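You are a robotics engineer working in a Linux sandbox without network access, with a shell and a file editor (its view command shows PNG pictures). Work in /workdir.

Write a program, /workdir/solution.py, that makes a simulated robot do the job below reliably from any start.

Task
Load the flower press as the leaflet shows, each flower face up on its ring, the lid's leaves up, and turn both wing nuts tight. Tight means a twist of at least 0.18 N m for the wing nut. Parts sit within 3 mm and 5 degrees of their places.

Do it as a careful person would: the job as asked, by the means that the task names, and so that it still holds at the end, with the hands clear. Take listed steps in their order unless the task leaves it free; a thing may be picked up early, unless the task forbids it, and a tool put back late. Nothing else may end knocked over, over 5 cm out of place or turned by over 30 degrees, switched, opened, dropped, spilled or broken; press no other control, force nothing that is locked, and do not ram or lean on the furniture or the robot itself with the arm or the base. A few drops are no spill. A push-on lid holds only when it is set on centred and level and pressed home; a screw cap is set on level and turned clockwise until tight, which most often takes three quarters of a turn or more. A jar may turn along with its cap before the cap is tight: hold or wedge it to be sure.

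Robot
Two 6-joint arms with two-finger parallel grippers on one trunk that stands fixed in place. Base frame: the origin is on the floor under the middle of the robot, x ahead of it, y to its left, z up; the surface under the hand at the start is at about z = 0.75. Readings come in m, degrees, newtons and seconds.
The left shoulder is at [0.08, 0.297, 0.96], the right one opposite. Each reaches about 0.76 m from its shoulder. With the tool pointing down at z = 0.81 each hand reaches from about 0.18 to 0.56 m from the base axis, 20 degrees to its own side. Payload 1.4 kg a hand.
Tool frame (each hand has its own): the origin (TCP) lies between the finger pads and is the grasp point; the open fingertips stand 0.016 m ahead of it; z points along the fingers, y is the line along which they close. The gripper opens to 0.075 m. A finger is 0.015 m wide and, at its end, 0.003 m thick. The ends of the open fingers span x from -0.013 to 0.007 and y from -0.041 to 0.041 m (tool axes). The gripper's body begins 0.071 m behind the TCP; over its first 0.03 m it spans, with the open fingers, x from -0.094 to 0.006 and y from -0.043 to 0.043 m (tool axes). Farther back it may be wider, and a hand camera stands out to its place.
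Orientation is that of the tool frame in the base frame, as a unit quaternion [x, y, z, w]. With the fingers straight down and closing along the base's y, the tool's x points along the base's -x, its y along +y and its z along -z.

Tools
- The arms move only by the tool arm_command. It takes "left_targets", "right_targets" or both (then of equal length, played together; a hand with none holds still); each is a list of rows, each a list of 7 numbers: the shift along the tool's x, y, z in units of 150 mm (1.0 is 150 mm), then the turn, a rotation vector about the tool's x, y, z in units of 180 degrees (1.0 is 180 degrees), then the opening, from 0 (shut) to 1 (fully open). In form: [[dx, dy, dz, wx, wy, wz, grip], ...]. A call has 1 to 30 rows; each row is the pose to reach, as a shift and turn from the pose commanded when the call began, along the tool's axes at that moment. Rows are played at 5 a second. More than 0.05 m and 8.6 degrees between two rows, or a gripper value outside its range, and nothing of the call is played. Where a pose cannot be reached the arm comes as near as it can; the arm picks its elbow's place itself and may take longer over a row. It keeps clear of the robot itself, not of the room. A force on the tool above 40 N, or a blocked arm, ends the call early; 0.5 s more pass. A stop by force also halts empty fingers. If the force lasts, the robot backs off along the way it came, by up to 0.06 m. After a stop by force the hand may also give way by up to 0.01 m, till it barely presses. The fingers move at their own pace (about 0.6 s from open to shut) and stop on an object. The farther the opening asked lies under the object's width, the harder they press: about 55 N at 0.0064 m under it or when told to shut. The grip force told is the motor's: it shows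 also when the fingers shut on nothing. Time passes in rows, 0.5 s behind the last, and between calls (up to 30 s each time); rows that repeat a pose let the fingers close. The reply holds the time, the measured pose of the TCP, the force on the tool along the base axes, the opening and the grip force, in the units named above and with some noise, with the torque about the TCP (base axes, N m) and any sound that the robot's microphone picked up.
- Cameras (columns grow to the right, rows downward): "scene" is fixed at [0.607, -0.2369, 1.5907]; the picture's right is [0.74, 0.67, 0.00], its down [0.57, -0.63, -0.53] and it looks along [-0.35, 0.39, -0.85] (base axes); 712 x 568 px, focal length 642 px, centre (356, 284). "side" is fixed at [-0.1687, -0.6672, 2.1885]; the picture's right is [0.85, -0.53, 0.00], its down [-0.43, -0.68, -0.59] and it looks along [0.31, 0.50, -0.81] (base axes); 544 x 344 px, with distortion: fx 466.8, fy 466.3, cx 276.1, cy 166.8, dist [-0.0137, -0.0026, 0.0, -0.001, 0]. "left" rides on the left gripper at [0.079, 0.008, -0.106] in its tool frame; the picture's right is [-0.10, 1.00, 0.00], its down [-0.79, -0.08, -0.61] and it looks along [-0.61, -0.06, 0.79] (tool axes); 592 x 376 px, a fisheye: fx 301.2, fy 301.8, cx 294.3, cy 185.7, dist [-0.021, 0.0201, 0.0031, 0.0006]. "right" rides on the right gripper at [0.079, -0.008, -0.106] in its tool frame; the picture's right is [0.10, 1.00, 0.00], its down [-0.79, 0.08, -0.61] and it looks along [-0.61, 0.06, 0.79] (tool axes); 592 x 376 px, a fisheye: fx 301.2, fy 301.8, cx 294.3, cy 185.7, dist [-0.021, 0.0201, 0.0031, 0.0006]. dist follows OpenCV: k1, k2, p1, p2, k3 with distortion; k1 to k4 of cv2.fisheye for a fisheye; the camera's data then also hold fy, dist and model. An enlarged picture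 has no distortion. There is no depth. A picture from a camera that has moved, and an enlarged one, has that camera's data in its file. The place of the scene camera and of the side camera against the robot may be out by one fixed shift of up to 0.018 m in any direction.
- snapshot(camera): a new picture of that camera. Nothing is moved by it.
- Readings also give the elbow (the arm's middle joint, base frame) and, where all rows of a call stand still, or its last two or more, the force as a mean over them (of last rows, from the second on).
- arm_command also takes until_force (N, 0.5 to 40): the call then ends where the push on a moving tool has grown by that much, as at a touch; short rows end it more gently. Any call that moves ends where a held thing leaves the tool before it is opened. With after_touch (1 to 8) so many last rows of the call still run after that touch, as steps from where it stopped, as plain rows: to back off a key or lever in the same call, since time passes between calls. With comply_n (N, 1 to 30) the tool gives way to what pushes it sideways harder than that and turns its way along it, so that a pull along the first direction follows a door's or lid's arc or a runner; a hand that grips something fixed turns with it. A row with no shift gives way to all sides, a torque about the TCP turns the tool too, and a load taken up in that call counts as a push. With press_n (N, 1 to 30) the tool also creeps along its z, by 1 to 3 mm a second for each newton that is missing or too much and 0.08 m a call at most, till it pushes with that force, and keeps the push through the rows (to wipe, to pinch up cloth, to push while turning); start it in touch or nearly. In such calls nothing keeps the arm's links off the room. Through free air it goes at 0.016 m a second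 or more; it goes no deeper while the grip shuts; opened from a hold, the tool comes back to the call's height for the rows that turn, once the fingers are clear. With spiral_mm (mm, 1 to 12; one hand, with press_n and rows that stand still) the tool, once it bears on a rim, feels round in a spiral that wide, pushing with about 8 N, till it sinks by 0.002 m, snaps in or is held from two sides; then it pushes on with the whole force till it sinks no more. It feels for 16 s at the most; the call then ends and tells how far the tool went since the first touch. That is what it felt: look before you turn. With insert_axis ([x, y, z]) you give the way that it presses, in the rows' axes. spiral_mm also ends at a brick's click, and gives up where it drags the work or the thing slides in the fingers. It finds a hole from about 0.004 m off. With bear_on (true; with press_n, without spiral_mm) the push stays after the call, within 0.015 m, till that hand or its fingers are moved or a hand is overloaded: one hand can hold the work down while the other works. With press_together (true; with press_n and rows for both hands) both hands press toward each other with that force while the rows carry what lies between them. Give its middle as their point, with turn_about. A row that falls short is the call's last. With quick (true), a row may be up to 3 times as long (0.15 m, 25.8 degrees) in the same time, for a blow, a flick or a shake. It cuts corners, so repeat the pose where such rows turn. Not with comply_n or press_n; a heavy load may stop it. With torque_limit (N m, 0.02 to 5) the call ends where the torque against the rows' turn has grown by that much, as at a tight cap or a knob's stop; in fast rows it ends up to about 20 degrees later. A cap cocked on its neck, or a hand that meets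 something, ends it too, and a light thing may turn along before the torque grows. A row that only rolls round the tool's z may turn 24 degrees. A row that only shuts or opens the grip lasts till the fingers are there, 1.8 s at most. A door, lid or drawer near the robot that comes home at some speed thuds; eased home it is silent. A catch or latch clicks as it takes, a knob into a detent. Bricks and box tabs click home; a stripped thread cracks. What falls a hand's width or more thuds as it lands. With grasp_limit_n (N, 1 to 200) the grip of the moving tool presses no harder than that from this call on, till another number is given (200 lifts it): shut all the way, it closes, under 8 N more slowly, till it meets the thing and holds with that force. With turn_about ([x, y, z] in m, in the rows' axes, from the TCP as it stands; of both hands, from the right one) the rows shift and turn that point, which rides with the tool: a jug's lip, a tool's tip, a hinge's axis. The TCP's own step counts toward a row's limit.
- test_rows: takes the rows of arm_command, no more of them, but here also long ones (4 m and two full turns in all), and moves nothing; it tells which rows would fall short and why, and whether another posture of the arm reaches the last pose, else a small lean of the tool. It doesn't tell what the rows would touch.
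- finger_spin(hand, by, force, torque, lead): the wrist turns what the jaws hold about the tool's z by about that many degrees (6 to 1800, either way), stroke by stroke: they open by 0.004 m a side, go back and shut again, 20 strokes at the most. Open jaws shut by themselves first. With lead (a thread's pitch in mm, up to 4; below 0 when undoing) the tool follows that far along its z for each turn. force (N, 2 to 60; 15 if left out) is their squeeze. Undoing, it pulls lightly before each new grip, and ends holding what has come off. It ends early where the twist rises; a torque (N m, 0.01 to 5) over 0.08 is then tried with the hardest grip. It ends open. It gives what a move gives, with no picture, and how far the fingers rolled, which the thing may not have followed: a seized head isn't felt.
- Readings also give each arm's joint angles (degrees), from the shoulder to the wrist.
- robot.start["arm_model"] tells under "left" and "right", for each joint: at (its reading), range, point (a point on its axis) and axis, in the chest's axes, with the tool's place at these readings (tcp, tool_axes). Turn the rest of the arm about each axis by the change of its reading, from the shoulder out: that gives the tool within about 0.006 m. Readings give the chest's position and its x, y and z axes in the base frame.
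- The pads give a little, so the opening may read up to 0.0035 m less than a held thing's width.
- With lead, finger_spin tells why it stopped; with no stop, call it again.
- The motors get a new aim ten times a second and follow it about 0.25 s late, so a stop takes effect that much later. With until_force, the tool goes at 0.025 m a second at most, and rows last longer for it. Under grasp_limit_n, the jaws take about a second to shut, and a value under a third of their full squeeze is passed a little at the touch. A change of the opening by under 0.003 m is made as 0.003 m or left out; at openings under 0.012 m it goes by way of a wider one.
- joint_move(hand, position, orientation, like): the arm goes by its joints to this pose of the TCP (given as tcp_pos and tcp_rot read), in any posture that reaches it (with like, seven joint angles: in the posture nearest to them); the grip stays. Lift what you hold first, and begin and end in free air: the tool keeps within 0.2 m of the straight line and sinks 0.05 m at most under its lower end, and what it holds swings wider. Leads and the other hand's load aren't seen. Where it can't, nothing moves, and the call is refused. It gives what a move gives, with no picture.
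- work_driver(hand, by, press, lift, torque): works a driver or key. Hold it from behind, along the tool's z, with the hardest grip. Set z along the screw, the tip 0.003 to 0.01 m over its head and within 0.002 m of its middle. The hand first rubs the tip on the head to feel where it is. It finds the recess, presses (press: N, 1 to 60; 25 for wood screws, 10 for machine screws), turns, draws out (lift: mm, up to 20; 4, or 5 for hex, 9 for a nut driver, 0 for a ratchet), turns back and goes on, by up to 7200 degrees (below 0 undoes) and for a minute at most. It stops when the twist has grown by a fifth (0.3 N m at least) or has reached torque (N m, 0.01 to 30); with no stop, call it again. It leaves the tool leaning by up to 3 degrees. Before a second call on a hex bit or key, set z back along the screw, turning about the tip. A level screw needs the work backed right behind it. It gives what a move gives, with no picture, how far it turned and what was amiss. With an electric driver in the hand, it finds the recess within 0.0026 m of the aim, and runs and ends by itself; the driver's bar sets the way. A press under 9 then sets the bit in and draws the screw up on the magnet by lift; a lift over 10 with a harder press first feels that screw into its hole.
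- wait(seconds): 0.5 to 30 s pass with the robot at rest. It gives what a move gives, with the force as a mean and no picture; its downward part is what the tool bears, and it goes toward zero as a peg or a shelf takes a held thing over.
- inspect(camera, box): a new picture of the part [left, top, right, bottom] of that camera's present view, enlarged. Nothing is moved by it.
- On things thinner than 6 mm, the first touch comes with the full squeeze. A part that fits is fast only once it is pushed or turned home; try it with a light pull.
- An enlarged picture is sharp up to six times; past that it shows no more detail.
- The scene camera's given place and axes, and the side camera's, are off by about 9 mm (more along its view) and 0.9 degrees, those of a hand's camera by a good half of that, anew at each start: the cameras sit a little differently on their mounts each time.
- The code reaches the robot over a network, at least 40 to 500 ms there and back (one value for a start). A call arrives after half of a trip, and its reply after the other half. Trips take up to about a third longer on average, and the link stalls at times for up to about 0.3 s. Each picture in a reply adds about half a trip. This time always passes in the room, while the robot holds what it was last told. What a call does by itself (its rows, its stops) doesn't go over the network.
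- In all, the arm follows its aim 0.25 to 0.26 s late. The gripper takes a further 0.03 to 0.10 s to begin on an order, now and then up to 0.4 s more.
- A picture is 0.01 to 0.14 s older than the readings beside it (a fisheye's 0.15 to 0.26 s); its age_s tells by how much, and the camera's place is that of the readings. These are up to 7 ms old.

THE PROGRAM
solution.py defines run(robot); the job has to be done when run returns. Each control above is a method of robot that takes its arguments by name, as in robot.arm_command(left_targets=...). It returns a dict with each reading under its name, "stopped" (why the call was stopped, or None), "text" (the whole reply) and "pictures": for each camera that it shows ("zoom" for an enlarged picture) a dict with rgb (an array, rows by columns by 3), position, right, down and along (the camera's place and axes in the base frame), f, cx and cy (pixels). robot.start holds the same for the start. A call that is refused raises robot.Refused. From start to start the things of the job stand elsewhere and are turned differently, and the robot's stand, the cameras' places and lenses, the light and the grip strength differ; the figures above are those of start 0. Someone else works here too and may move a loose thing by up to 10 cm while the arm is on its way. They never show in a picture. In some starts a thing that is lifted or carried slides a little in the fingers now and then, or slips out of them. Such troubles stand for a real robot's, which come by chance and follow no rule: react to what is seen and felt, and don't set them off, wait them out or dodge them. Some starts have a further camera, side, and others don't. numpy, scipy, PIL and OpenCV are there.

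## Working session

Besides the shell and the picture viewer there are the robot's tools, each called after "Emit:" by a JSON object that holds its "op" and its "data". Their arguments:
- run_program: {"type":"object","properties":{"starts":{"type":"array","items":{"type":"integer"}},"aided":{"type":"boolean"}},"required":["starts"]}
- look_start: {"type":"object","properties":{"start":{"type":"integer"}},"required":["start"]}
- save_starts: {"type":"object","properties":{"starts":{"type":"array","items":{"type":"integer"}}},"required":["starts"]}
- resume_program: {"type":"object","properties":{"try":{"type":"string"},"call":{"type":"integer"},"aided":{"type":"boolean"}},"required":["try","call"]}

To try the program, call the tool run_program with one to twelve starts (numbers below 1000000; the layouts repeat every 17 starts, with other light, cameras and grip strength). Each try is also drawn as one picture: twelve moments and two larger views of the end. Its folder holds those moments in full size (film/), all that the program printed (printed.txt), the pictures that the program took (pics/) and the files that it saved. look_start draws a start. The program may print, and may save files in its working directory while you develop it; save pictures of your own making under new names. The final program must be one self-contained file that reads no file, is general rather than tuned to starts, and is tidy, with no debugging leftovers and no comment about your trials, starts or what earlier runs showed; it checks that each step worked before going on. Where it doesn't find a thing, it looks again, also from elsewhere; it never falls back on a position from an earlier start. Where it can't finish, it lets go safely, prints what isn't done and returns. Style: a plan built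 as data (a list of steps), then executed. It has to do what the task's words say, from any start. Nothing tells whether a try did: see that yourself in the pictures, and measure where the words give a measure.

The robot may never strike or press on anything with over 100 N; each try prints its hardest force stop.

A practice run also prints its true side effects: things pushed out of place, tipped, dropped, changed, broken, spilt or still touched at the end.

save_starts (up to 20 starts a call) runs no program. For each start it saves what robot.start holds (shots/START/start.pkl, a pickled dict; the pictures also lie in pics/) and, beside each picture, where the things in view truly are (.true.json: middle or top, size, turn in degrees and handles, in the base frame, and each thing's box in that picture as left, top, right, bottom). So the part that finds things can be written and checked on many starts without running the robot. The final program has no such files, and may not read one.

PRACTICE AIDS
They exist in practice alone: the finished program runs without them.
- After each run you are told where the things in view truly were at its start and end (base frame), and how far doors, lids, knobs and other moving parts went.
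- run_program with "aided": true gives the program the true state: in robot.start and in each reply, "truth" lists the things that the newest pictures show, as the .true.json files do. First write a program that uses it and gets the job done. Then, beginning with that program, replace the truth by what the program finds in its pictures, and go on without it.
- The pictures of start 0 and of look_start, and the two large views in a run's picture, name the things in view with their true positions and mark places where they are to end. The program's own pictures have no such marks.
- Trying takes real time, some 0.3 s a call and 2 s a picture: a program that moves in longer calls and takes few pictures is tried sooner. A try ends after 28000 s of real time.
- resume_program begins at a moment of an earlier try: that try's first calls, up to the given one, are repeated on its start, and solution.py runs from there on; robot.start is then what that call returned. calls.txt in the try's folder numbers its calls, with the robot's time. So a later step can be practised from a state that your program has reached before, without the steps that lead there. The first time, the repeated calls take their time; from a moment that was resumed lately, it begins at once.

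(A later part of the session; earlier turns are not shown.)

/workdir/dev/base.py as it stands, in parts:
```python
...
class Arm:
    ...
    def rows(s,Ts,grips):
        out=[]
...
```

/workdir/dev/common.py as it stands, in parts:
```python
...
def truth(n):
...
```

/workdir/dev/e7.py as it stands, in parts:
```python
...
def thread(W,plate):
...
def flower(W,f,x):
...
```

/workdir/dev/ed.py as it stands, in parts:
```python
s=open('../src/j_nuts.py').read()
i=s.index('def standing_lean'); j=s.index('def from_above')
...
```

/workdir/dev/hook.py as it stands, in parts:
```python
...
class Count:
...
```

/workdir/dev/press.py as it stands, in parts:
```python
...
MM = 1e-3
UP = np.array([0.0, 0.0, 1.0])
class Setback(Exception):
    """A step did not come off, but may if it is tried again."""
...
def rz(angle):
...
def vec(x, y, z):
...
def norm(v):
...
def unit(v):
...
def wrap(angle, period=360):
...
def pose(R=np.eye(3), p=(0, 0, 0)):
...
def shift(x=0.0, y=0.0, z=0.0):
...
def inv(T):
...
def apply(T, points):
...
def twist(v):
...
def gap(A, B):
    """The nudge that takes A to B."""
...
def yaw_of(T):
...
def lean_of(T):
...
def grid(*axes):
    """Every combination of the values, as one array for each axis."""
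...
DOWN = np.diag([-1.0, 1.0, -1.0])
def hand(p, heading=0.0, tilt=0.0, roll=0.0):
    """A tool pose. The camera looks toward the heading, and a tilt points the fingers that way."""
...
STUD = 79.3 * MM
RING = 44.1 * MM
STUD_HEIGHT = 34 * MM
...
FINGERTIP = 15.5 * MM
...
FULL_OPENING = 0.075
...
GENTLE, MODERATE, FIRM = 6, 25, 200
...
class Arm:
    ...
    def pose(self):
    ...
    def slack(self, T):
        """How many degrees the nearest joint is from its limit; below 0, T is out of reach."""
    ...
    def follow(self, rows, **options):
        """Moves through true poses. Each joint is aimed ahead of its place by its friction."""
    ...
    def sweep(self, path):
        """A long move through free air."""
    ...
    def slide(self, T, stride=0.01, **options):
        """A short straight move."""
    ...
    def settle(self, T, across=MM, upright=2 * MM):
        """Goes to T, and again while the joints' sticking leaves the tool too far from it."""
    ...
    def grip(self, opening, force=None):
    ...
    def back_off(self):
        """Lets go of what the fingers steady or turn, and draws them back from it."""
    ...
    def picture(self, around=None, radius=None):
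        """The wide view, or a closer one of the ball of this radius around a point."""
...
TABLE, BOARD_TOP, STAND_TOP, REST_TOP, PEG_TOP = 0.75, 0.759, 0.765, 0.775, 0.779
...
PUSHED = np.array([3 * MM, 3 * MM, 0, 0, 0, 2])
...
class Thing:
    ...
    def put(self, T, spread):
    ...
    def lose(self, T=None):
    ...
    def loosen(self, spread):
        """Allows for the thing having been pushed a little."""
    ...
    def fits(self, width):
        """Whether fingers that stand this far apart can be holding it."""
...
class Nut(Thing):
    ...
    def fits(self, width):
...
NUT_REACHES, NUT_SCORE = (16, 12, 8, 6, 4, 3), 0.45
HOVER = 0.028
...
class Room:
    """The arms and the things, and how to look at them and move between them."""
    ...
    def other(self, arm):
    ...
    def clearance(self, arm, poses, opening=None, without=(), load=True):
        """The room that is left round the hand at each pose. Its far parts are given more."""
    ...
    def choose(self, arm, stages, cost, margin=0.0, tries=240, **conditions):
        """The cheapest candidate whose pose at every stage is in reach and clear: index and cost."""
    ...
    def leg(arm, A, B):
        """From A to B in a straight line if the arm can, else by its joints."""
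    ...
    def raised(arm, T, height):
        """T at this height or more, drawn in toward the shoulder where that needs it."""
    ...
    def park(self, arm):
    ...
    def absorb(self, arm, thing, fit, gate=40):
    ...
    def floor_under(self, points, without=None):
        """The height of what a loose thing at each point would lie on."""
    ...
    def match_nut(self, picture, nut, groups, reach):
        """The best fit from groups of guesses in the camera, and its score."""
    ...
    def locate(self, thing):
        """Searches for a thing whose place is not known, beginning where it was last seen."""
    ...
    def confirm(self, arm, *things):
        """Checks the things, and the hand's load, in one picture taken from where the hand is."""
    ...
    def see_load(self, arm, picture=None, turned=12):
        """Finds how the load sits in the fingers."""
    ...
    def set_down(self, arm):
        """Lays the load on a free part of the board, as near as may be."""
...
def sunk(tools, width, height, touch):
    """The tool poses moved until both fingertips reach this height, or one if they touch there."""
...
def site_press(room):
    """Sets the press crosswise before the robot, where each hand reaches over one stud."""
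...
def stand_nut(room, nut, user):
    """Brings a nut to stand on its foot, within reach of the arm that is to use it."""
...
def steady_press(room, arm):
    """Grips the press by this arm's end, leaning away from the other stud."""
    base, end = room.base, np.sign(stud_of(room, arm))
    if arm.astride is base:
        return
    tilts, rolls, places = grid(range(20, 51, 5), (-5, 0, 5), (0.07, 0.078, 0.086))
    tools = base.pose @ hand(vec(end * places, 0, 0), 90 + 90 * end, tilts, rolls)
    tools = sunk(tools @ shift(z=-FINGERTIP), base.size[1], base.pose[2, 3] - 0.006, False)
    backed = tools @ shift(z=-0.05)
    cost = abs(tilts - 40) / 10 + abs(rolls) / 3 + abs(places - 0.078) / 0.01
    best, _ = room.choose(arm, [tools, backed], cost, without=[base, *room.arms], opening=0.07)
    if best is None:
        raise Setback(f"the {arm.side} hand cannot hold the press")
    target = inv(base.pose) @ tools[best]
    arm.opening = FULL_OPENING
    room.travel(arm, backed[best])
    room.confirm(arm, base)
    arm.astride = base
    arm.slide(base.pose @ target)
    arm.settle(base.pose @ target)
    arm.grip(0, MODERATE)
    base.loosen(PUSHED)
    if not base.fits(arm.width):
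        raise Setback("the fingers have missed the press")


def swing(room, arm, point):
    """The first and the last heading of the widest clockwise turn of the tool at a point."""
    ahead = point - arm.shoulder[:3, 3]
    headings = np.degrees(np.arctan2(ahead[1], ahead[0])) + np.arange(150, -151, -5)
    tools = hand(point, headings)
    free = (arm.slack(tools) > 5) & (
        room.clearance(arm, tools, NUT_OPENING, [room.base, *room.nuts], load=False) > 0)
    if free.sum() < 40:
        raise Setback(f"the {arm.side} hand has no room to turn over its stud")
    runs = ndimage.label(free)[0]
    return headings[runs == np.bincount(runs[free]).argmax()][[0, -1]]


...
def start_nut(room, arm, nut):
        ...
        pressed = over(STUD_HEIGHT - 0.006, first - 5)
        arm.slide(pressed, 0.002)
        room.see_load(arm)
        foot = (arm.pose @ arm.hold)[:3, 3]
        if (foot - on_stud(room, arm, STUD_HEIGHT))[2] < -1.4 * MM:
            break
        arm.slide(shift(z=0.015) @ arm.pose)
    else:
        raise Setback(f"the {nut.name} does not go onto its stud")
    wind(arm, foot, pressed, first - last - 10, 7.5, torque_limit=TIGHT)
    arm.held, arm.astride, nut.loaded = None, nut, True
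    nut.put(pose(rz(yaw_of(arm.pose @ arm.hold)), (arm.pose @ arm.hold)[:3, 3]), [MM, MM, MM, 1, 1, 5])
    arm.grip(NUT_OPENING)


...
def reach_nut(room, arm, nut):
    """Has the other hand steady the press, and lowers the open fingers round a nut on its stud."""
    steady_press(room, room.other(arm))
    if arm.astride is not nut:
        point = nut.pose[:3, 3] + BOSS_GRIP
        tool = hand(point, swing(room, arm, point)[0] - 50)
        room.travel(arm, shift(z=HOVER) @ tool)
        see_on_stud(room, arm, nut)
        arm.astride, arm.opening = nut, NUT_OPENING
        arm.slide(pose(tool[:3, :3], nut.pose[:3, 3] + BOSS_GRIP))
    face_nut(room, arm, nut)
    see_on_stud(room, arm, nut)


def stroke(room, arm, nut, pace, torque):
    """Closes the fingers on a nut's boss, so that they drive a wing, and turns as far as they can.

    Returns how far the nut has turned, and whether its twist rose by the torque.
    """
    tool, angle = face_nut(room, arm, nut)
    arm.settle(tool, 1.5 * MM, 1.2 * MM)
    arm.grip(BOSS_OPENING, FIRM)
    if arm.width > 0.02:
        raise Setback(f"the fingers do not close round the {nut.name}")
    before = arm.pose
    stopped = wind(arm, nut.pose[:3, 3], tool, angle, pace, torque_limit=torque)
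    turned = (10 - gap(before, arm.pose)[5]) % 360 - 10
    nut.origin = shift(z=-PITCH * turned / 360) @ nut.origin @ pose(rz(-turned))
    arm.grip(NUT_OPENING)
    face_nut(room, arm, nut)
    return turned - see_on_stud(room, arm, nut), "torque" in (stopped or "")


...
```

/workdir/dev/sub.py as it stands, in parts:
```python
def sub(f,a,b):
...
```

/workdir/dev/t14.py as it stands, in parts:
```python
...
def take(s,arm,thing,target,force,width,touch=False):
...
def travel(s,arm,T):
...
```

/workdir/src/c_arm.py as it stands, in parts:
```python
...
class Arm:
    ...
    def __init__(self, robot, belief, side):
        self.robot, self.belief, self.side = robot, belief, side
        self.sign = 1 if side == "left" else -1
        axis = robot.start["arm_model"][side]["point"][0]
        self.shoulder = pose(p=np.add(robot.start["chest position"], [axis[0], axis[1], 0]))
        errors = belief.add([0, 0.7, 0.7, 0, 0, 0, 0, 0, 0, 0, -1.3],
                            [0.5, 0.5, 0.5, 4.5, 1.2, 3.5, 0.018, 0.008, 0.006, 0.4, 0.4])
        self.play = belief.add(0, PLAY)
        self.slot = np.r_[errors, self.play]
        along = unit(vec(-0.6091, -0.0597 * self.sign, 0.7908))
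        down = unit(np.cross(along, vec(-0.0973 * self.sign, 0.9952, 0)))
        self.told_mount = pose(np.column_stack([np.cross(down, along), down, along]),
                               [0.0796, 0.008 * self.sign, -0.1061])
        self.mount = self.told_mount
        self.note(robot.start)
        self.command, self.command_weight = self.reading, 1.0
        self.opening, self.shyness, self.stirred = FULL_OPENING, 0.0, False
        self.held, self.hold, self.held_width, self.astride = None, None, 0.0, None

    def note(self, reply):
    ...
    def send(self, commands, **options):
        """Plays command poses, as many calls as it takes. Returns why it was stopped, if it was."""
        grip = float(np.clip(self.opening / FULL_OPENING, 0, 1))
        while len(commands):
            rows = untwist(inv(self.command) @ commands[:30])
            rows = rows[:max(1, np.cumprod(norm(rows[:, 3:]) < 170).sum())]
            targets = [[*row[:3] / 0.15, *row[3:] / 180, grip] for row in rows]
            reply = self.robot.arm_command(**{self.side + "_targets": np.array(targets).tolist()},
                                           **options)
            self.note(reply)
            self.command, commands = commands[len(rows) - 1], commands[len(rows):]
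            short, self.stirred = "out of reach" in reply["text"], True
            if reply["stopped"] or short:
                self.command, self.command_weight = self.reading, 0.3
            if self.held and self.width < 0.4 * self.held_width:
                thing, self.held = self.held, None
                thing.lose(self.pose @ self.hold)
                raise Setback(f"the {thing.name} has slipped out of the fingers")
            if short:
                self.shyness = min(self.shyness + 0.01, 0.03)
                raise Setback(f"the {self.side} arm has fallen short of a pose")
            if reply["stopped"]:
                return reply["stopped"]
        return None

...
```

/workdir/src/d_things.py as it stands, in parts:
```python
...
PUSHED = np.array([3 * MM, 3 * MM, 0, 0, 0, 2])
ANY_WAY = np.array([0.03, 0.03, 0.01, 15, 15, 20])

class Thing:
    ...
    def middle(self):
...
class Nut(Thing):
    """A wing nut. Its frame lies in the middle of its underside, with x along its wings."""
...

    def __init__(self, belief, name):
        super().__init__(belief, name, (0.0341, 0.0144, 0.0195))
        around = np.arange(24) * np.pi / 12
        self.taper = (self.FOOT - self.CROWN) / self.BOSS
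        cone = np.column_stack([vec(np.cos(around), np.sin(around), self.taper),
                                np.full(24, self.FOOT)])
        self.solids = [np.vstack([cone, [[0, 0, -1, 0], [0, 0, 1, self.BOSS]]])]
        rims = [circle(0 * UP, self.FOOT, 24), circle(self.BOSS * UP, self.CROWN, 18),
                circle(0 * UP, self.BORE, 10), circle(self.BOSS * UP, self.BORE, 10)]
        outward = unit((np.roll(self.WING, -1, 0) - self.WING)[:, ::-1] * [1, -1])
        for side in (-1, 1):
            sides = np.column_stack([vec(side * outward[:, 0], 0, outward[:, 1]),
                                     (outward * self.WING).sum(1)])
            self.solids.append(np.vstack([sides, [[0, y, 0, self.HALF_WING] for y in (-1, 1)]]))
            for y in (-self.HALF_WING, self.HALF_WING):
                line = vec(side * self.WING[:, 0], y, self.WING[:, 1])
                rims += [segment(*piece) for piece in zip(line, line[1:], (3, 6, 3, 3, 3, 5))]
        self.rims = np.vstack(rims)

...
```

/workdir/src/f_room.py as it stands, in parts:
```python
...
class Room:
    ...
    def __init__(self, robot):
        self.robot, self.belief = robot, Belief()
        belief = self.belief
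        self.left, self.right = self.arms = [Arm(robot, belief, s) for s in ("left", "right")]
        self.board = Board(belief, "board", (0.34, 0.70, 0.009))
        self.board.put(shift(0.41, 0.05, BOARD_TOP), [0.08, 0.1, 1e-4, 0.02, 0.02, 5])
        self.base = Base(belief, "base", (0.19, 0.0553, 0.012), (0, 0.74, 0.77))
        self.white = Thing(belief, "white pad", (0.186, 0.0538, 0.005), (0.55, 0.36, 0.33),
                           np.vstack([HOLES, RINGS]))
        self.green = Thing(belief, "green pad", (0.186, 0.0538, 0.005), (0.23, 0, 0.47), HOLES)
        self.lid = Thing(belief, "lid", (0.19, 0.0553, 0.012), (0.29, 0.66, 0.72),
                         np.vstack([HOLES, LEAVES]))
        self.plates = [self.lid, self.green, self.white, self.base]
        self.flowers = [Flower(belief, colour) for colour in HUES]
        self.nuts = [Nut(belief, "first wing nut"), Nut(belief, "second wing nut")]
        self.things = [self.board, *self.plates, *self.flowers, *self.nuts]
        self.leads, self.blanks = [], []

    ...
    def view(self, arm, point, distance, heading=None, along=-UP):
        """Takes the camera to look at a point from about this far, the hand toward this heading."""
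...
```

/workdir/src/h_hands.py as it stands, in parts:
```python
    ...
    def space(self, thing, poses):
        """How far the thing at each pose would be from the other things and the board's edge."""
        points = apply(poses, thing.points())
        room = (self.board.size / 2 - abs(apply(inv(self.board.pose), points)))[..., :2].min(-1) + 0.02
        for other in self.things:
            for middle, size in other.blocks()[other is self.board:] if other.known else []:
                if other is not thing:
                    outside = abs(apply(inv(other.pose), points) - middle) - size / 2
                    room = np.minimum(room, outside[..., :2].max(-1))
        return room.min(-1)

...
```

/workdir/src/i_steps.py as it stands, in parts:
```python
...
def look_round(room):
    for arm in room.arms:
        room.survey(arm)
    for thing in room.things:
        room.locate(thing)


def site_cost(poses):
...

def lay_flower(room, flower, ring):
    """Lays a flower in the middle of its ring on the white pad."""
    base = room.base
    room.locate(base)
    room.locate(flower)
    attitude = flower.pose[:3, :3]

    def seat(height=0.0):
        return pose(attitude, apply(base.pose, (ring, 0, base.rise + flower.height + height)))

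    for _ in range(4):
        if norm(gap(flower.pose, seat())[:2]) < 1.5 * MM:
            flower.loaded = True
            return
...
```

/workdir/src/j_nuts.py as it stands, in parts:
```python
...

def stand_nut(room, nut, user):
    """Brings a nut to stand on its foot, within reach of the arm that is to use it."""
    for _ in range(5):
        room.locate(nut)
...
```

```bash
cd /workdir; cat runs/028_start5/printed.txt | sed 's/(\[0.3[0-9]*, -\?0.0[0-9]*, /(/g' | cut -c1-170
```

```text
   wind 225 w 33.0 33.0 f 22 [-0.12  0.02  0.03] [ 0.2 -1.9  2.6] 
MARK startedleft call 252 t 539.2
t 542 off 1 [-80.2   0.3  30.8] yaw 40.4 lean 0.8 [(0.816], -61.0)] [(0.795], -100.0, 0)]
   wind 86 w 12.4 12.1 f 11 [0.02 0.04 0.07] [-0.3 -0.7  1.5] 
t 558 off 9 [-79.9   1.   30.6] yaw -37.0 lean 0.3 [(0.816], -138.0)] [(0.795], -101.0, 0)]
   wind 189 w 12.2 11.7 f 9 [0.03 0.04 0.03] [ 1.2 -0.5  2.1] 
t 578 off 8 [-80.    1.5  30.1] yaw 141.5 lean 0.6 [(0.815], 40.0)] [(0.795], -101.0, 0)]
   wind 187 w 12.1 11.7 f 6 [0.01 0.   0.07] [ 0.7 -1.4  3.1] 
t 596 off 8 [-80.1   1.4  29.5] yaw -38.2 lean 0.5 [(0.815], -139.0)] [(0.795], -101.0, 0)]
   wind 188 w 13.3 12.6 f 12 [0.05 0.07 0.03] [ 0.3 -2.1 -0.3] 
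t 616 off 8 [-80.2   1.4  28.9] yaw 142.7 lean 0.6 [(0.814], 41.0)] [(0.795], -101.0, 0)]
   wind 189 w 12.8 12.2 f 9 [0.01 0.04 0.05] [ 0.9 -1.6  2.1] 
t 634 off 8 [-80.3   1.4  28.4] yaw -38.0 lean 0.6 [(0.814], -139.0)] [(0.795], -101.0, 0)]
   wind 188 w 12.8 12.1 f 10 [0.04 0.06 0.03] [ 1.6 -1.1  2.1] 
t 652 off 8 [-80.    1.3  27.8] yaw 142.2 lean 0.6 [(0.813], 41.0)] [(0.795], -101.0, 0)]
   wind 188 w 12.4 12.1 f 10 [-0.06  0.07  0.03] [ 0.6 -0.1 -0.2] 
t 669 off 7 [-80.1   1.6  27.3] yaw -38.6 lean 0.7 [(0.813], -140.0)] [(0.795], -101.0, 0)]
   wind 187 w 12.8 12.1 f 11 [0.12 0.03 0.02] [ 0.7 -1.9 -0.3] 
t 687 off 7 [-80.2   1.9  26.8] yaw 141.1 lean 0.2 [(0.812], 40.0)] [(0.795], -101.0, 0)]
MARK downleft call 318 t 687.2
   wind 225 w 33.0 33.0 f 22 [-0.03  0.03  0.05] [ 1.5 -0.8  1.6] 
MARK startedright call 350 t 753.2
t 756 off -0 [78.7  0.  30. ] yaw 119.8 lean 0.4 [(0.812], 41.0), (0.816], 20.0)] [(0.795], -100.0, 0)]
   wind 85 w 12.4 12.1 f 12 [-0.04  0.05  0.06] [2.8 1.6 0. ] 
t 768 off 8 [78.8 -0.2 30.2] yaw 42.6 lean 0.5 [(0.812], 41.0), (0.816], -58.0)] [(0.795], -100.0, 0)]
   wind 188 w 12.2 11.7 f 9 [-0.07  0.02  0.1 ] [ 0.2 -0.1  1.8] 
t 786 off 8 [78.5 -0.6 29.8] yaw -137.1 lean 0.7 [(0.812], 41.0), (0.815], 122.0)] [(0.795], -100.0, 0)]
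   wind 188 w 12.6 12.1 f 7 [0.   0.02 0.07] [ 1.2 -0.3  1.9] 
t 806 off 7 [78.7 -0.6 29.3] yaw 42.1 lean 0.4 [(0.812], 41.0), (0.815], -58.0)] [(0.795], -100.0, 0)]
   wind 187 w 12.4 11.9 f 10 [-0.01  0.06  0.03] [ 0.2 -0.5  2.1] 
t 823 off 8 [78.6 -0.5 28.9] yaw -137.6 lean 0.5 [(0.812], 41.0), (0.814], 121.0)] [(0.795], -100.0, 0)]
   wind 188 w 12.6 11.7 f 18 [-0.11  0.04  0.02] [2.8 0.5 1.4] 
t 843 off 7 [78.9 -0.3 28.5] yaw 42.2 lean 0.6 [(0.812], 41.0), (0.814], -59.0)] [(0.795], -100.0, 0)]
   wind 188 w 12.6 12.1 f 7 [-0.01  0.    0.04] [-0.9 -0.7  0.6] 
t 861 off 8 [78.6 -0.2 28. ] yaw -136.6 lean 0.6 [(0.812], 41.0), (0.813], 122.0)] [(0.795], -100.0, 0)]
   wind 189 w 12.8 12.1 f 10 [-0.02  0.08  0.03] [ 1.8  1.4 -0.2] 
t 880 off 8 [78.9 -0.7 27.5] yaw 42.7 lean 0.4 [(0.812], 41.0), (0.813], -58.0)] [(0.795], -100.0, 0)]
   wind 188 w 12.4 11.7 f 10 [-0.01  0.04  0.05] [-0.2 -0.6  1.2] 
t 898 off 8 [78.7 -0.5 27. ] yaw -137.1 lean 0.5 [(0.812], 41.0), (0.812], 122.0)] [(0.795], -100.0, 0)]
   wind 188 w 12.6 12.1 f 6 [-0.02  0.03  0.05] [ 1.  -0.5  1.8] 
t 916 off 8 [78.8 -0.2 26.5] yaw 42.9 lean 0.6 [(0.812], 41.0), (0.812], -58.0)] [(0.795], -100.0, 0)]
MARK downright call 425 t 916.1
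t 916 off -0 [78.9 -0.3 26.6] yaw 42.8 lean 0.8 [(0.812], 41.0), (0.812], -58.0)] [(0.795], -100.0, 0)]
   wind 188 w 12.8 12.1 f 11 [-0.01  0.04  0.02] [ 1.  -0.9  1.1] 
t 937 off 8 [78.8 -0.5 26.1] yaw -137.2 lean 0.7 [(0.812], 41.0), (0.811], 122.0)] [(0.795], -100.0, 0)]
   wind 188 w 12.4 11.7 f 9 [-0.01  0.    0.09] [-0.1 -1.4  2.6] 
t 957 off 8 [78.9 -0.8 25.6] yaw 42.6 lean 0.7 [(0.812], 41.0), (0.811], -58.0)] [(0.795], -100.0, 0)]
   wind 188 w 12.6 11.9 f 11 [-0.1  -0.04  0.14] [-0.7  0.4 -0.3] stopped in row 25 (right hand): the torque grew by the amount asked; the commanded pose is now the measu
t 971 off 13 [80.3  0.3 25.4] yaw -58.1 lean 0.3 [(0.812], 41.0), (0.81], -159.0)] [(0.796], -100.0, 1)]
TIGHTEN 460.9496537732303
MARK tight447 call 447 t 971.0
t 999 off -0 [-78.5   0.5  26.9] yaw -39.2 lean 0.9 [(0.812], 41.0), (0.81], -159.0)] [(0.796], -100.0, 1)]
t 1002 off 0 [-78.3   0.2  27. ] yaw 140.9 lean 1.0 [(0.812], 41.0), (0.81], -159.0)] [(0.796], -100.0, 1)]
   wind 187 w 13.1 12.4 f 12 [ 0.01 -0.01  0.12] [-0.8  1.3  1.8] 
t 1023 off 10 [-79.7   0.9  26.4] yaw -35.7 lean 0.2 [(0.812], -137.0), (0.81], -159.0)] [(0.795], -101.0, 1)]
   wind 190 w 12.9 12.2 f 11 [0.13 0.05 0.16] [ 1.5 -1.8  1. ] 
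t 1047 off 9 [-79.9   1.   25.9] yaw 143.0 lean 0.7 [(0.811], 42.0), (0.81], -159.0)] [(0.795], -101.0, 0)]
   wind 189 w 12.6 12.2 f 11 [0.1  0.03 0.14] [ 0.1 -1.   1.6] 
t 1067 off 10 [-80.3   0.8  25.4] yaw -35.8 lean 0.6 [(0.811], -137.0), (0.81], -159.0)] [(0.795], -101.0, 0)]
   wind 190 w 12.8 13.3 f 20 [-0.09  0.26  0.24] [ 2.8 -1.4  0. ] stopped in row 18 (left hand): the torque grew by the amount asked; the commanded pose is now the measur
t 1077 off 15 [-78.5  -0.8  25.2] yaw -95.7 lean 0.5 [(0.811], 163.0), (0.81], -159.0)] [(0.795], -101.0, 0)]
TIGHTEN 596.4239134551685
MARK tight492 call 492 t 1077.0
t 1105 off 0 [79.1 -1.9 25.5] yaw -57.5 lean 0.3 [(0.811], 163.0), (0.81], -159.0)] [(0.795], -101.0, 0)]
t 1111 off -1 [79.8 -0.7 25.5] yaw 121.2 lean 0.7 [(0.811], 163.0), (0.81], -159.0)] [(0.795], -101.0, 0)]
   wind 86 w 12.8 12.8 f 16 [-0.18 -0.07  0.25] [-0.3  0.2  0.7] stopped in row 5 (right hand): the torque grew by the amount asked; the commanded pose is now the measure
t 1122 off 14 [80.1 -0.7 25.5] yaw 121.7 lean 0.3 [(0.811], 163.0), (0.81], -159.0)] [(0.795], -101.0, 0)]
TIGHTEN -0.5206400853709638
MARK tight515 call 515 t 1121.5
t 1149 off -1 [-77.   -0.9  25.3] yaw 83.7 lean 0.6 [(0.811], 163.0), (0.81], -159.0)] [(0.795], -101.0, 0)]
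t 1155 off 0 [-76.5  -1.5  25.4] yaw 84.3 lean 0.9 [(0.811], 163.0), (0.81], -159.0)] [(0.795], -101.0, 0)]
   wind 130 w 12.6 13.4 f 19 [-0.08  0.15  0.22] [-0.3 -0.3 -0.2] stopped in row 5 (left hand): the torque grew by the amount asked; the commanded pose is now the measure
t 1164 off 15 [-76.2  -1.5  25.4] yaw 84.5 lean 0.4 [(0.811], 163.0), (0.81], -159.0)] [(0.795], -101.0, 0)]
TIGHTEN -0.21635984390138674
MARK tight538 call 538 t 1163.6
```

```bash
cd /workdir && ls -l --time-style=full-iso runs/028_start5/pics | awk '{print $7,$9}' | grep png | awk 'NR%6==1' | cut -c1-60; for r in 017_start5 019_start5 024_start5 026_start5 028_start5; do echo $r; ls -l --time-style=full-iso runs/$r | awk '{print $7,$9}' | cut -c1-8,19-| tr '\n' ' '; echo; done
```

```text
00:00:00.000000000 276_zoom.png
00:00:00.000000000 297_zoom.png
00:00:00.000000000 345_zoom.png
00:00:00.000000000 391_zoom.png
00:00:00.000000000 421_zoom.png
00:00:00.000000000 475_zoom.png
00:00:00.000000000 510_zoom.png
00:00:00.000000000 553_zoom.png
00:00:00.000000000 591_zoom.png
017_start5
  00:00:00 calls.txt 11:17:13 film 00:00:00 film.png 11:16:59 log.pkl 11:16:59 marks.pkl 11:16:58 pics 11:16:58 printed.txt 11:11:08 solution.py 11:16:58 trace.txt 
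019_start5
  00:00:00 calls.txt 11:54:33 film 00:00:00 film.png 11:52:42 log.pkl 11:52:42 marks.pkl 11:52:41 pics 11:52:42 printed.txt 11:38:20 solution.py 11:52:42 trace.txt 
024_start5
  00:00:00 calls.txt 13:41:04 film 00:00:00 film.png 13:39:40 log.pkl 13:39:40 marks.pkl 13:39:39 pics 13:39:40 printed.txt 12:59:00 solution.py 13:39:40 trace.txt 
026_start5
  00:00:00 calls.txt 14:48:36 film 00:00:00 film.png 14:46:10 log.pkl 14:46:10 marks.pkl 14:46:09 pics 14:46:10 printed.txt 14:19:15 solution.py 14:46:10 trace.txt 
028_start5
  00:00:00 calls.txt 15:58:40 film 00:00:00 film.png 15:57:46 log.pkl 15:57:46 marks.pkl 15:56:30 pics 15:56:31 printed.txt 14:54:27 solution.py 15:56:31 trace.txt 
```

View /workdir/runs/028_start5/film.png

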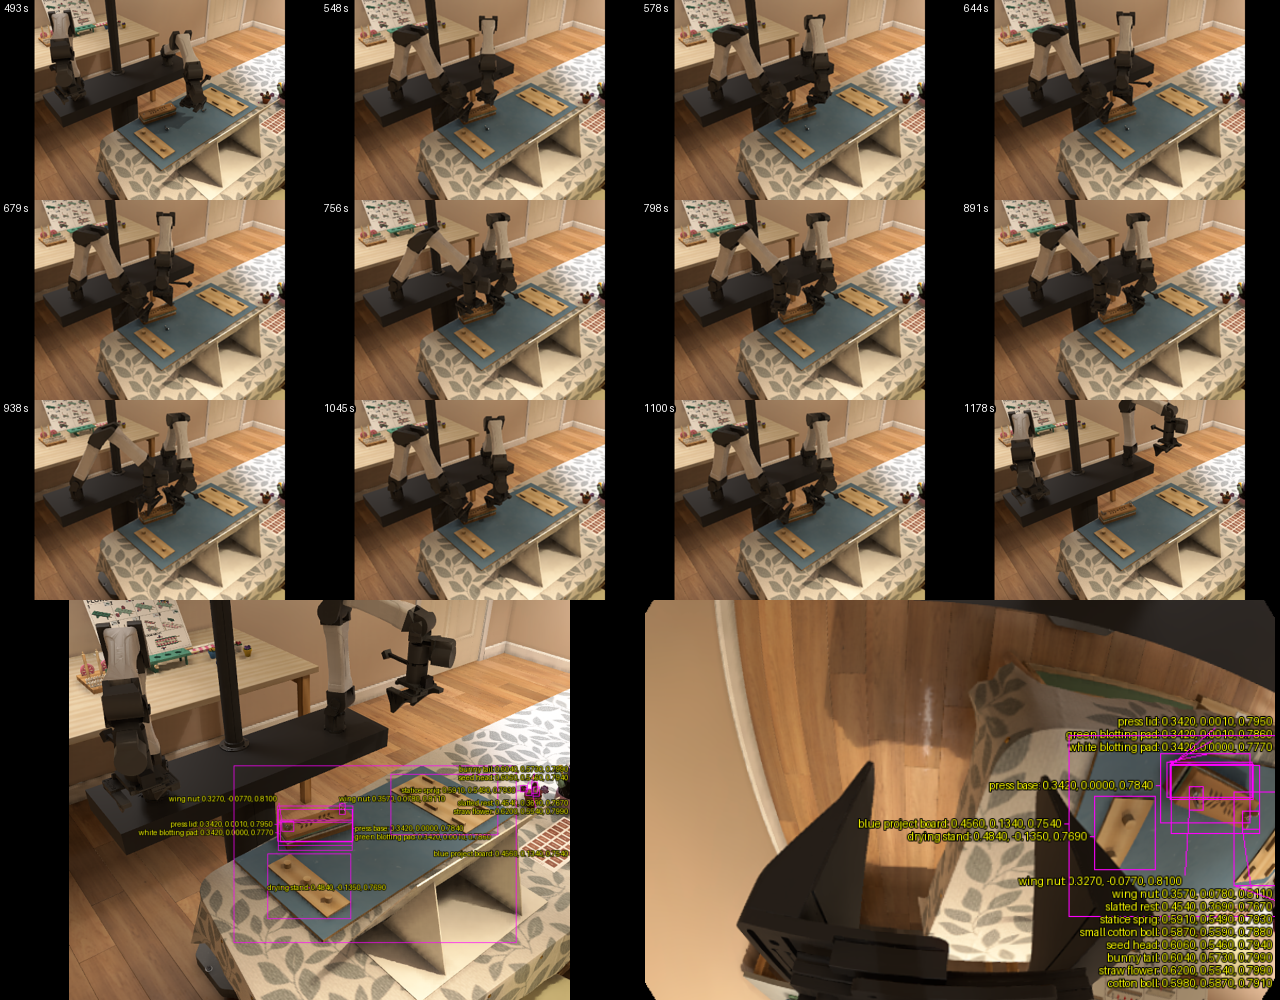

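```bash
cd /workdir
cat > src/k_turn.py <<'EOF'


# ------------------------------------------------------------------------- turning the nuts tight

PITCH, TIGHT = 1 * MM, 0.3
NUT_OPENING, BOSS_OPENING, WING_PLAY = 0.05, 0.0105, 10
BOSS_GRIP = UP * (4 * MM + FINGERTIP)


def end_of(room, arm):
    """Which way along the base the end on this arm's side lies."""
    return arm.sign * np.sign(room.base.pose[1, 0])


def on_stud(room, arm, height):
    return apply(room.base.pose, (STUD * end_of(room, arm), 0, height))


def upright(T):
    return pose(rz(yaw_of(T)), T[:3, 3])


def steady_press(room, arm):
    """Grips the press by this arm's end, leaning away from the other stud."""
    base, end = room.base, end_of(room, arm)
    if arm.astride is base:
        return
    tilts, rolls, places = grid(range(20, 51, 5), (-5, 0, 5), (0.07, 0.078, 0.086))
    tools = base.pose @ hand(vec(end * places, 0, 0), 90 + 90 * end, tilts, rolls)
    tools = sunk(tools @ shift(z=-FINGERTIP), base.size[1], base.pose[2, 3] - 0.006, False)
    backed = tools @ shift(z=-0.05)
    cost = abs(tilts - 40) / 10 + abs(rolls) / 3 + abs(places - 0.078) / 0.01
    best, _ = room.choose(arm, [tools, backed], cost, without=[base, *room.arms], opening=0.07)
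    if best is None:
        raise Setback(f"the {arm.side} hand cannot hold the press")
    target = inv(base.pose) @ tools[best]
    arm.opening = FULL_OPENING
    room.travel(arm, backed[best])
    room.confirm(arm, base)
    arm.astride = base
    arm.slide(base.pose @ target)
    arm.settle(base.pose @ target, 1.5 * MM)
    arm.grip(0, MODERATE)
    base.loosen(PUSHED)
    if not base.fits(arm.width):
        raise Setback("the fingers have missed the press")


def swing(room, arm, point):
    """The first and the last heading of the widest clockwise turn of the tool at a point."""
    ahead = point - arm.shoulder[:3, 3]
    headings = np.degrees(np.arctan2(ahead[1], ahead[0])) + np.arange(150, -151, -5)
    tools = hand(point, headings)
    clear = room.clearance(arm, tools, NUT_OPENING, [room.base, *room.nuts], load=False) > 0
    free = clear & (arm.slack(tools) > 5)
    if free.sum() < 40:
        raise Setback(f"the {arm.side} hand has no room to turn over its stud")
    runs = ndimage.label(free)[0]
    return headings[runs == np.bincount(runs[free]).argmax()][[0, -1]]


def wind(arm, axis, tool, angle, pace):
    """Turns the tool clockwise down the thread. Returns whether it has met a tight twist."""
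    angles = np.linspace(0, angle, 1 + int(np.ceil(angle / pace)))[1:]
    screw = pose(rz(-angles), axis - UP * PITCH * angles[:, None] / 360)
    stopped = arm.follow(screw @ pose(p=-axis) @ tool, torque_limit=TIGHT, quick=pace > 8)
    return "torque" in (stopped or "")


def start_nut(room, arm):
    """Sets this arm's nut on its stud, and turns it into the thread."""
    base, nut = room.base, arm.nut
    room.take(arm, nut, stand_nut(room, arm), MODERATE, nut.size[0])
    room.see_load(arm)
    first, last = swing(room, arm, on_stud(room, arm, STUD_HEIGHT) + BOSS_GRIP) + [-5, 5]

    def over(height):
        yaw = first + yaw_of(pose(DOWN) @ arm.hold)
        return pose(rz(yaw), on_stud(room, arm, STUD_HEIGHT + height)) @ inv(arm.hold)

    room.travel(arm, over(0.022))
    steady_press(room, room.other(arm))
    for _ in range(4):
        room.confirm(arm, base)
        room.see_load(arm)
        arm.settle(over(0.003), 0.6 * MM)
        pressed = over(-0.006)
        arm.slide(pressed, 0.002)
        room.see_load(arm)
        foot = (arm.pose @ arm.hold)[:3, 3]
        if (foot - on_stud(room, arm, STUD_HEIGHT))[2] < -1.4 * MM:
            break
        arm.slide(over(0.022))
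    else:
        raise Setback(f"the {nut.name} does not go onto its stud")
    arm.held, arm.astride, nut.loaded = None, nut, True
    wind(arm, foot, pressed, first - last, 7.5)
    nut.put(upright(arm.pose @ arm.hold), ON_STUD)
    arm.grip(NUT_OPENING)
    face_nut(room, arm)
    see_on_stud(room, arm)


def see_on_stud(room, arm):
    """Confirms a nut on its stud. Returns how far it is turned back from where it was believed."""
    nut = arm.nut
    guesses = inv(arm.camera) @ nut.pose @ pose(rz(np.arange(0, 180, 8)))
    fit, score = room.match_nut(arm.picture(nut.middle, 0.04), nut, [(guesses, 3)], 0.009)
    turned = yaw_of(arm.camera @ fit.pose) - yaw_of(nut.pose)
    nut.origin = nut.origin @ pose(rz(turned))
    nut.loosen(ON_STUD * [2, 2, 0.1, 0.5, 0.5, 1])
    if score < NUT_SCORE - 0.08 or not room.absorb(arm, nut, fit, 80):
        nut.lose()
        raise Setback(f"the {nut.name} is not seen on its stud")
    return wrap(turned, 180)


def face_nut(room, arm):
    """Swings the open hand back round its nut. Returns its aim, and the angle then left ahead."""
    point = arm.nut.pose[:3, 3] + BOSS_GRIP
    first, last = swing(room, arm, point)
    heading = first - (first - yaw_of(arm.nut.pose) + WING_PLAY) % 180
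    tool = hand(point, heading)
    if norm(gap(arm.pose, tool)[3:]) > 12:
        arm.sweep(room.leg(arm, arm.pose, tool))
    return tool, heading - last


def reach_nut(room, arm):
    """Brings the open fingers round a nut on its stud, while the other hand steadies the press."""
    nut = arm.nut
    if arm.astride is nut:
        return
    site_press(room, within=12)
    if nut.loaded and not nut.known:
        nut.lose(pose(p=on_stud(room, arm, room.base.rise)))
    room.locate(nut)
    astray = norm(nut.pose[:3, 3] - on_stud(room, arm, STUD_HEIGHT - 0.004))
    if astray > 0.015 and nut.loaded and room.floor_under(nut.middle) < TABLE:
        pass
    if astray > 0.012 or lean_of(nut.pose) > 10:
        nut.loaded = False
        return start_nut(room, arm)
    steady_press(room, room.other(arm))
    point = nut.pose[:3, 3] + BOSS_GRIP
    tool = hand(point, swing(room, arm, point)[0] - 50)
    room.travel(arm, shift(z=HOVER) @ tool)
    see_on_stud(room, arm)
    arm.astride, arm.opening, nut.loaded = nut, NUT_OPENING, True
    arm.slide(pose(tool[:3, :3], nut.pose[:3, 3] + BOSS_GRIP))
    face_nut(room, arm)
    see_on_stud(room, arm)


def stroke(room, arm, pace):
    """Closes the fingers lightly on the nut's boss, so that they drive a wing, and turns.

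    Returns how far the nut has gone, and whether it has resisted with a tight twist.
    """
    nut = arm.nut
    tool, angle = face_nut(room, arm)
    arm.settle(tool, 2 * MM, 1.5 * MM)
    arm.grip(BOSS_OPENING, FIRM)
    if arm.width > 0.02:
        raise Setback(f"the fingers do not close round the {nut.name}")
    before = arm.pose
    resisted = wind(arm, nut.pose[:3, 3], tool, angle, pace)
    turned = (10 - gap(before, arm.pose)[5]) % 360 - 10
    nut.origin = shift(z=-PITCH * turned / 360) @ nut.origin @ pose(rz(-turned))
    arm.grip(NUT_OPENING)
    face_nut(room, arm)
    return turned - see_on_stud(room, arm), resisted


def screw_on(room, arm):
    """Puts this arm's nut on, and runs it down its stud until it is about to touch the lid."""
    reach_nut(room, arm)
    for _ in range(16):
        above = arm.nut.pose[:3, 3] - on_stud(room, arm, room.base.rise)
        if above[2] < 0.7 * PITCH or stroke(room, arm, 14)[1]:
            return
    raise Setback(f"the {arm.nut.name} does not run down its stud")


def tighten(room, arm):
    """Turns this arm's nut until it resists. Returns how far it has gone."""
    reach_nut(room, arm)
    total = 0
    for _ in range(16):
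        turned, resisted = stroke(room, arm, 6.5)
        total += turned
        if resisted and turned < 60:
            return total
    raise Setback(f"the {arm.nut.name} does not come tight")


def tighten_both(room):
    """Tightens the nuts in turn, until one is found tight after the other has been tightened."""
    for visit, arm in enumerate([room.right, room.left] * 4):
        if tighten(room, arm) < 20 and visit > 0:
            return
    raise Setback("the wing nuts do not stay tight")
EOF
cat > src/l_plan.py <<'EOF'


# -------------------------------------------------------------------------------------- the job

TRIES = 5


def clear_hands(room):
    for arm in room.arms:
        arm.back_off()
    for arm in room.arms:
        room.park(arm)


def make_plan(room):
    """The steps of the job: what each is to achieve, its function, and that function's arguments."""
    return [
        ("find all the parts", look_round),
        ("set the press within reach of both hands", site_press),
        ("find the front of the press", find_front),
        ("put on the white pad, rings up", thread_plate, room.white),
        *[(f"lay the {flower.name} on its ring", lay_flower, flower) for flower in room.flowers],
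        ("check all three flowers", check_flowers),
        ("put on the green pad", thread_plate, room.green),
        ("put on the lid, leaves up", thread_plate, room.lid),
        *[(f"stand the {arm.side} wing nut up", stand_nut, arm) for arm in room.arms],
        *[(f"screw on the {arm.side} wing nut", screw_on, arm) for arm in room.arms],
        ("turn both wing nuts tight", tighten_both),
        ("take the hands clear", clear_hands),
    ]


def let_go(room):
    """Frees both hands: they draw back from the press, and lay down what they carry."""
    for arm in room.arms:
        with contextlib.suppress(Setback, room.robot.Refused):
            arm.back_off()
    for arm in room.arms:
        with contextlib.suppress(Setback, room.robot.Refused):
            arm.slide(room.raised(arm, arm.pose, min(arm.pose[2, 3] + HOVER, 0.87)))
        for _ in range(2):
            with contextlib.suppress(Setback, room.robot.Refused):
                if arm.held:
                    room.set_down(arm)


def carry_out(room, aim, step, *arguments):
    """Tries a step until it comes off, and tells whether it has."""
    for _ in range(TRIES):
        try:
            step(room, *arguments)
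            print(f"Done: {aim}.")
            return True
        except (Setback, room.robot.Refused) as trouble:
            print(f"Trouble ({aim}): {trouble}.")
            let_go(room)
    return False


def run(robot):
    room = Room(robot)
    plan = make_plan(room)
    while plan and carry_out(room, *plan[0]):
        del plan[0]
    if plan:
        with contextlib.suppress(Setback, robot.Refused):
            clear_hands(room)
        print("Not done: " + "; ".join(aim for aim, *_ in plan) + ".")
EOF
sed -n 1,30p dev/t14.py; cat dev/fake.py | head -60
```

```text
from u import *
import time,fake,press
def setup(n):
    W=Room(fake.Fake(n)); T=common.truth(n); TT=true_things(n)
    g=np.array(T['green blotting pad']['centre']); p=np.array(T['purple aster']['centre']); d=g-p; yaw=np.degrees(np.arctan2(d[1],d[0])-np.arctan2(.505,-.015)); B=pose(rz(yaw),[*(g-rz(yaw)@[.005,.235,0])[:2],.759])
    W.board.put(B,FLAT)
    for i in (0,1): W.nuts[i].put(B@TT['nut%d'%i],FLAT)
    places=W.places(.01)+UP*.016; sites=np.concatenate([pose(rz(y),places) for y in (-100,-90,-80)]); sites=sites[site_cost(sites)<8]
    W.base.put(sites[(site_cost(sites) + (np.maximum(0, 0.04 - W.space(W.base, sites)) / 0.012) ** 2).argmin()],FLAT); W.base.rise=.026
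    for a in W.arms: W.park(a)
    return W
def describe(T):
    h=np.degrees(np.arctan2(-T[1,0],-T[0,0])); return 'h %.0f t %.0f r %.0f %s'%(h,np.degrees(np.arcsin(-T[2,0])),np.degrees(np.arcsin(T[2,1])),(T[:3,3]*1000).round())
def take(s,arm,thing,target,force,width,touch=False):
    print(' take',arm.side[0],describe(target),'w %.0f'%(width*1000),end=' '); arm.follow(paced(W.leg(arm,arm.pose,target),.02,5)); arm.held,arm.hold=thing,inv(target)@thing.pose; arm.width=width; thing.lose()
def travel(s,arm,T):
    N=T@arm.hold; print('-> put',describe(T),'lean %.0f'%lean_of(N),end=' '); nut=arm.held; arm.held=None; m=apply(N,Nut.MIDDLE)
    nut.put(min((nut.resting(rz(yaw_of(N))@rx(t),m,BOARD_TOP) for t in (0,112,-112)),key=lambda X:norm(gap(X,N)[3:])),FLAT); raise StopIteration
import sys
for n in eval(sys.argv[1]):
  for i in (0,1):
    W=setup(n); nut=W.nuts[i]; user=W.left if nut.pose[1,3]>W.nuts[1-i].pose[1,3] else W.right
    W.take=lambda *a:take(W,*a); W.see_load=lambda *a,**k:0; W.travel=lambda *a:travel(W,*a)
    print(n,i,user.side[0],'base',W.base.pose[:2,3],end=''); t0=time.time()
    for k in range(3):
        try: stand_nut(W,nut,user); print('ok'); break
        except StopIteration: print('%.1fs'%(time.time()-t0),end='\n                ')
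        except Setback as e: print('  !!',e); break
from press import *
import common
class Fake:
    """kinematics only"""
    class Refused(Exception): pass
    def __init__(s,n):
        s.start=common.start(n); s.r={k:v for k,v in s.start.items() if k!='pictures'}; s.n=0; s.rows=0
        s.T={a:pose(Rotation.from_quat(s.start[a+'_tcp_rot']).as_matrix(),s.start[a+'_tcp_pos']) for a in ('left','right')}
    def arm_command(s,quick=False,**kw):
        for a in ('left','right'):
            if a+'_targets' in kw:
                r=np.array(kw[a+'_targets']); assert len(r)<=30
                T=s.T[a]@twist(r[:,:6]*np.repeat([.15,180],3)); d=gap(np.concatenate([[s.T[a]],T[:-1]]),T); k=3 if quick else 1
                assert norm(d[:,:3]).max()<.05*k and norm(d[:,3:]).max()<8.6*k
                s.T[a]=T[-1]; s.r[a+'_tcp_pos']=T[-1][:3,3]; s.r[a+'_tcp_rot']=Rotation.from_matrix(T[-1][:3,:3]).as_quat(); s.r[a+'_grip_width']=r[-1,6]*.075; s.rows+=len(r); s.n+=1
        return dict(s.r)
    def inspect(s,camera,box): return dict(pictures=dict(zoom=None))
```

```bash
cd /workdir && python - <<'EOF'
import sys; sys.path.insert(0,'dev')
from sub import sub
sub('k_turn.py','''    site_press(room, within=12)
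    if nut.loaded and not nut.known:
        nut.lose(pose(p=on_stud(room, arm, room.base.rise)))
    room.locate(nut)
    astray = norm(nut.pose[:3, 3] - on_stud(room, arm, STUD_HEIGHT - 0.004))
    if astray > 0.015 and nut.loaded and room.floor_under(nut.middle) < TABLE:
        pass
    if astray > 0.012 or lean_of(nut.pose) > 10:
        nut.loaded = False
        return start_nut(room, arm)
''','''    room.locate(room.base)
    if site_cost(room.base.pose) > 12:
        site_press(room)
    stud = on_stud(room, arm, STUD_HEIGHT - 0.005)
    if nut.loaded and nut.known:
        nut.put(shift(*stud[:2], nut.pose[2, 3]), ON_STUD)
    elif nut.loaded:
        nut.lose(pose(p=stud))
    room.locate(nut)
    nut.loaded = norm(nut.pose[:3, 3] - stud) < 0.01 and lean_of(nut.pose) < 10
    if not nut.loaded:
        return start_nut(room, arm)
''')
sub('k_turn.py',"arm.astride, arm.opening, nut.loaded = nut, NUT_OPENING, True","arm.astride, arm.opening = nut, NUT_OPENING")
sub('k_turn.py','''until it resists. Returns''','''until it resists and goes no farther. Returns''')
sub('k_turn.py',"turned < 60","turned < 20")
sub('d_things.py',"ANY_WAY =","ON_STUD = np.array([MM, MM, MM, 1, 1, 5])\nANY_WAY =")
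sub('h_hands.py',"if other is not thing:","if other is not thing and not other.loaded:")
sub('f_room.py','''[Nut(belief, "first wing nut"), Nut(belief, "second wing nut")]''','''[Nut(belief), Nut(belief)]''')
sub('d_things.py','''    def __init__(self, belief, name):
        super().__init__(belief, name, (0.0341''','''    def __init__(self, belief):
        super().__init__(belief, "wing nut", (0.0341''')
sub('c_arm.py',"""        self.held, self.hold, self.held_width, self.astride = None, None, 0.0, None
""","""        self.held, self.hold, self.held_width = None, None, 0.0
        self.nut, self.astride = None, None
""")
sub('c_arm.py',"""            rows = rows[:max(1, np.cumprod(norm(rows[:, 3:]) < 170).sum())]
""","""            for before, turned in zip(rows[:, 3:], rows[1:, 3:]):
                if norm(turned - before) > 180:
                    turned -= 360 * unit(turned)
""")
sub('i_steps.py',"""        room.locate(thing)
""","""        room.locate(thing)
    room.right.nut, room.left.nut = sorted(room.nuts, key=lambda nut: nut.middle[1])
""")
sub('i_steps.py','''def lay_flower(room, flower, ring):
    """Lays a flower in the middle of its ring on the white pad."""
    base = room.base
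''','''def ring_of(room, flower):
    """Where along the base the flower's ring lies."""
    return RING * (room.flowers.index(flower) - 1)


def off_ring(room, flower):
    return norm(apply(inv(room.base.pose), flower.middle)[:2] - [ring_of(room, flower), 0])


def lay_flower(room, flower):
    """Lays a flower in the middle of its ring on the white pad."""
    base, ring, flower.loaded = room.base, ring_of(room, flower), False
''')
sub('i_steps.py',"if norm(gap(flower.pose, seat())[:2]) < 1.5 * MM:","if off_ring(room, flower) < 1.5 * MM:")
open('src/i_steps.py','a').write('''

def check_flowers(room):
    """Looks at all the flowers once more before they are covered, and lays strayed ones again."""
    for flower in room.flowers:
        lay_flower(room, flower)
    room.view(room.right, room.base.middle, 0.2, yaw_of(room.base.pose) % 180 - 90)
    room.confirm(room.right, room.base, *room.flowers)
    if max(off_ring(room, flower) for flower in room.flowers) > 2 * MM:
        raise Setback("a flower has strayed from its ring")
''')
sub('j_nuts.py','''def stand_nut(room, nut, user):
    """Brings a nut to stand on its foot, within reach of the arm that is to use it."""
''','''def stand_nut(room, user):
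    """Brings an arm's nut to stand on its foot. Returns the pose in which that arm can take it."""
    nut = user.nut
''')
EOF
./build.sh; cat > dev/e17.py <<'EOF'
from hook import *
def run(robot):
    robot=Count(robot); W=Room(robot); a=W.left
    p=np.array([.36,.1,.9]); f,l=swing(W,a,p); print(f,l)
    W.travel(a,hand(p,f)); a.opening=.02
    for pace in (14,6.5):
        n,t=robot.n,robot.clock; r=wind(a,p,hand(p,f),190,pace); print(pace,r,robot.n-n,robot.clock-t,gap(hand(p,f-190),a.pose)*K,robot.last['stopped'])
        n,t=robot.n,robot.clock; a.sweep(W.leg(a,a.pose,hand(p,f))); print(robot.n-n,robot.clock-t,gap(hand(p,f),a.pose)*K)
EOF
./mk.sh e17
```

```text
(no output)
```

Emit:
{"op": "run_program", "data": {"starts": [3]}}

```text
start 3: the program ran to its end; ended at 23 s after 5 calls; force stops 0; side effects: none; picture: runs/029_start3/film.png
truly, at the start (base frame, m): press base middle [0.291, -0.123, 0.784], turned 175.0 degrees; white blotting pad middle [0.245, 0.182, 0.777], turned -85.0 degrees; green blotting pad middle [0.339, 0.19, 0.777], turned -85.0 degrees; press lid middle [0.434, 0.198, 0.781], turned -85.0 degrees; pink cosmos middle [0.471, -0.306, 0.781], turned -85.0 degrees; yellow daisy middle [0.321, -0.318, 0.781], turned -85.0 degrees; purple aster middle [0.396, -0.312, 0.781], turned -85.0 degrees; wing nut middle [0.451, -0.017, 0.764], turned 165.0 degrees; wing nut middle [0.449, -0.244, 0.764], turned -9.0 degrees; blue project board middle [0.354, -0.045, 0.754], turned -85.0 degrees; drying stand middle [0.396, -0.312, 0.769], turned -85.0 degrees; slatted rest middle [0.339, 0.19, 0.767], turned -85.0 degrees; flower press leaflet middle [0.665, -0.05, 0.883], turned -90.0 degrees
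truly, at the end (base frame, m): press base middle [0.291, -0.123, 0.784], turned 175.0 degrees; white blotting pad middle [0.245, 0.182, 0.777], turned -85.0 degrees; green blotting pad middle [0.339, 0.19, 0.777], turned -85.0 degrees; press lid middle [0.434, 0.198, 0.781], turned -85.0 degrees; pink cosmos middle [0.471, -0.306, 0.781], turned -85.0 degrees; yellow daisy middle [0.321, -0.318, 0.781], turned -85.0 degrees; purple aster middle [0.396, -0.312, 0.781], turned -85.0 degrees; wing nut middle [0.451, -0.017, 0.764], turned 165.0 degrees; wing nut middle [0.449, -0.244, 0.764], turned -9.0 degrees; slatted rest middle [0.339, 0.19, 0.767], turned -85.0 degrees; blue project board middle [0.354, -0.045, 0.754], turned -85.0 degrees; drying stand middle [0.396, -0.312, 0.769], turned -85.0 degrees; flower press leaflet middle [0.665, -0.05, 0.883], turned -90.0 degrees; statice sprig middle [0.491, 0.449, 0.793], turned 180.0 degrees; seed head middle [0.506, 0.446, 0.794], turned 180.0 degrees; small cotton boll middle [0.487, 0.459, 0.788], turned 180.0 degrees
81.28789394156102 -148.71210605843896
14 False 1 3.6999999999999997 [ 0.32 -1.57 -0.64 -0.2  -0.05  0.08] None
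1 4.6 [ 0.73 -0.1   0.45  0.14 -0.17 -0.04]
6.5 False 1 7.0 [-0.66 -1.55 -1.55 -0.11  0.02  0.17] None
1 4.5 [-1.05  0.31 -0.86  0.24  0.06  0.12]
```

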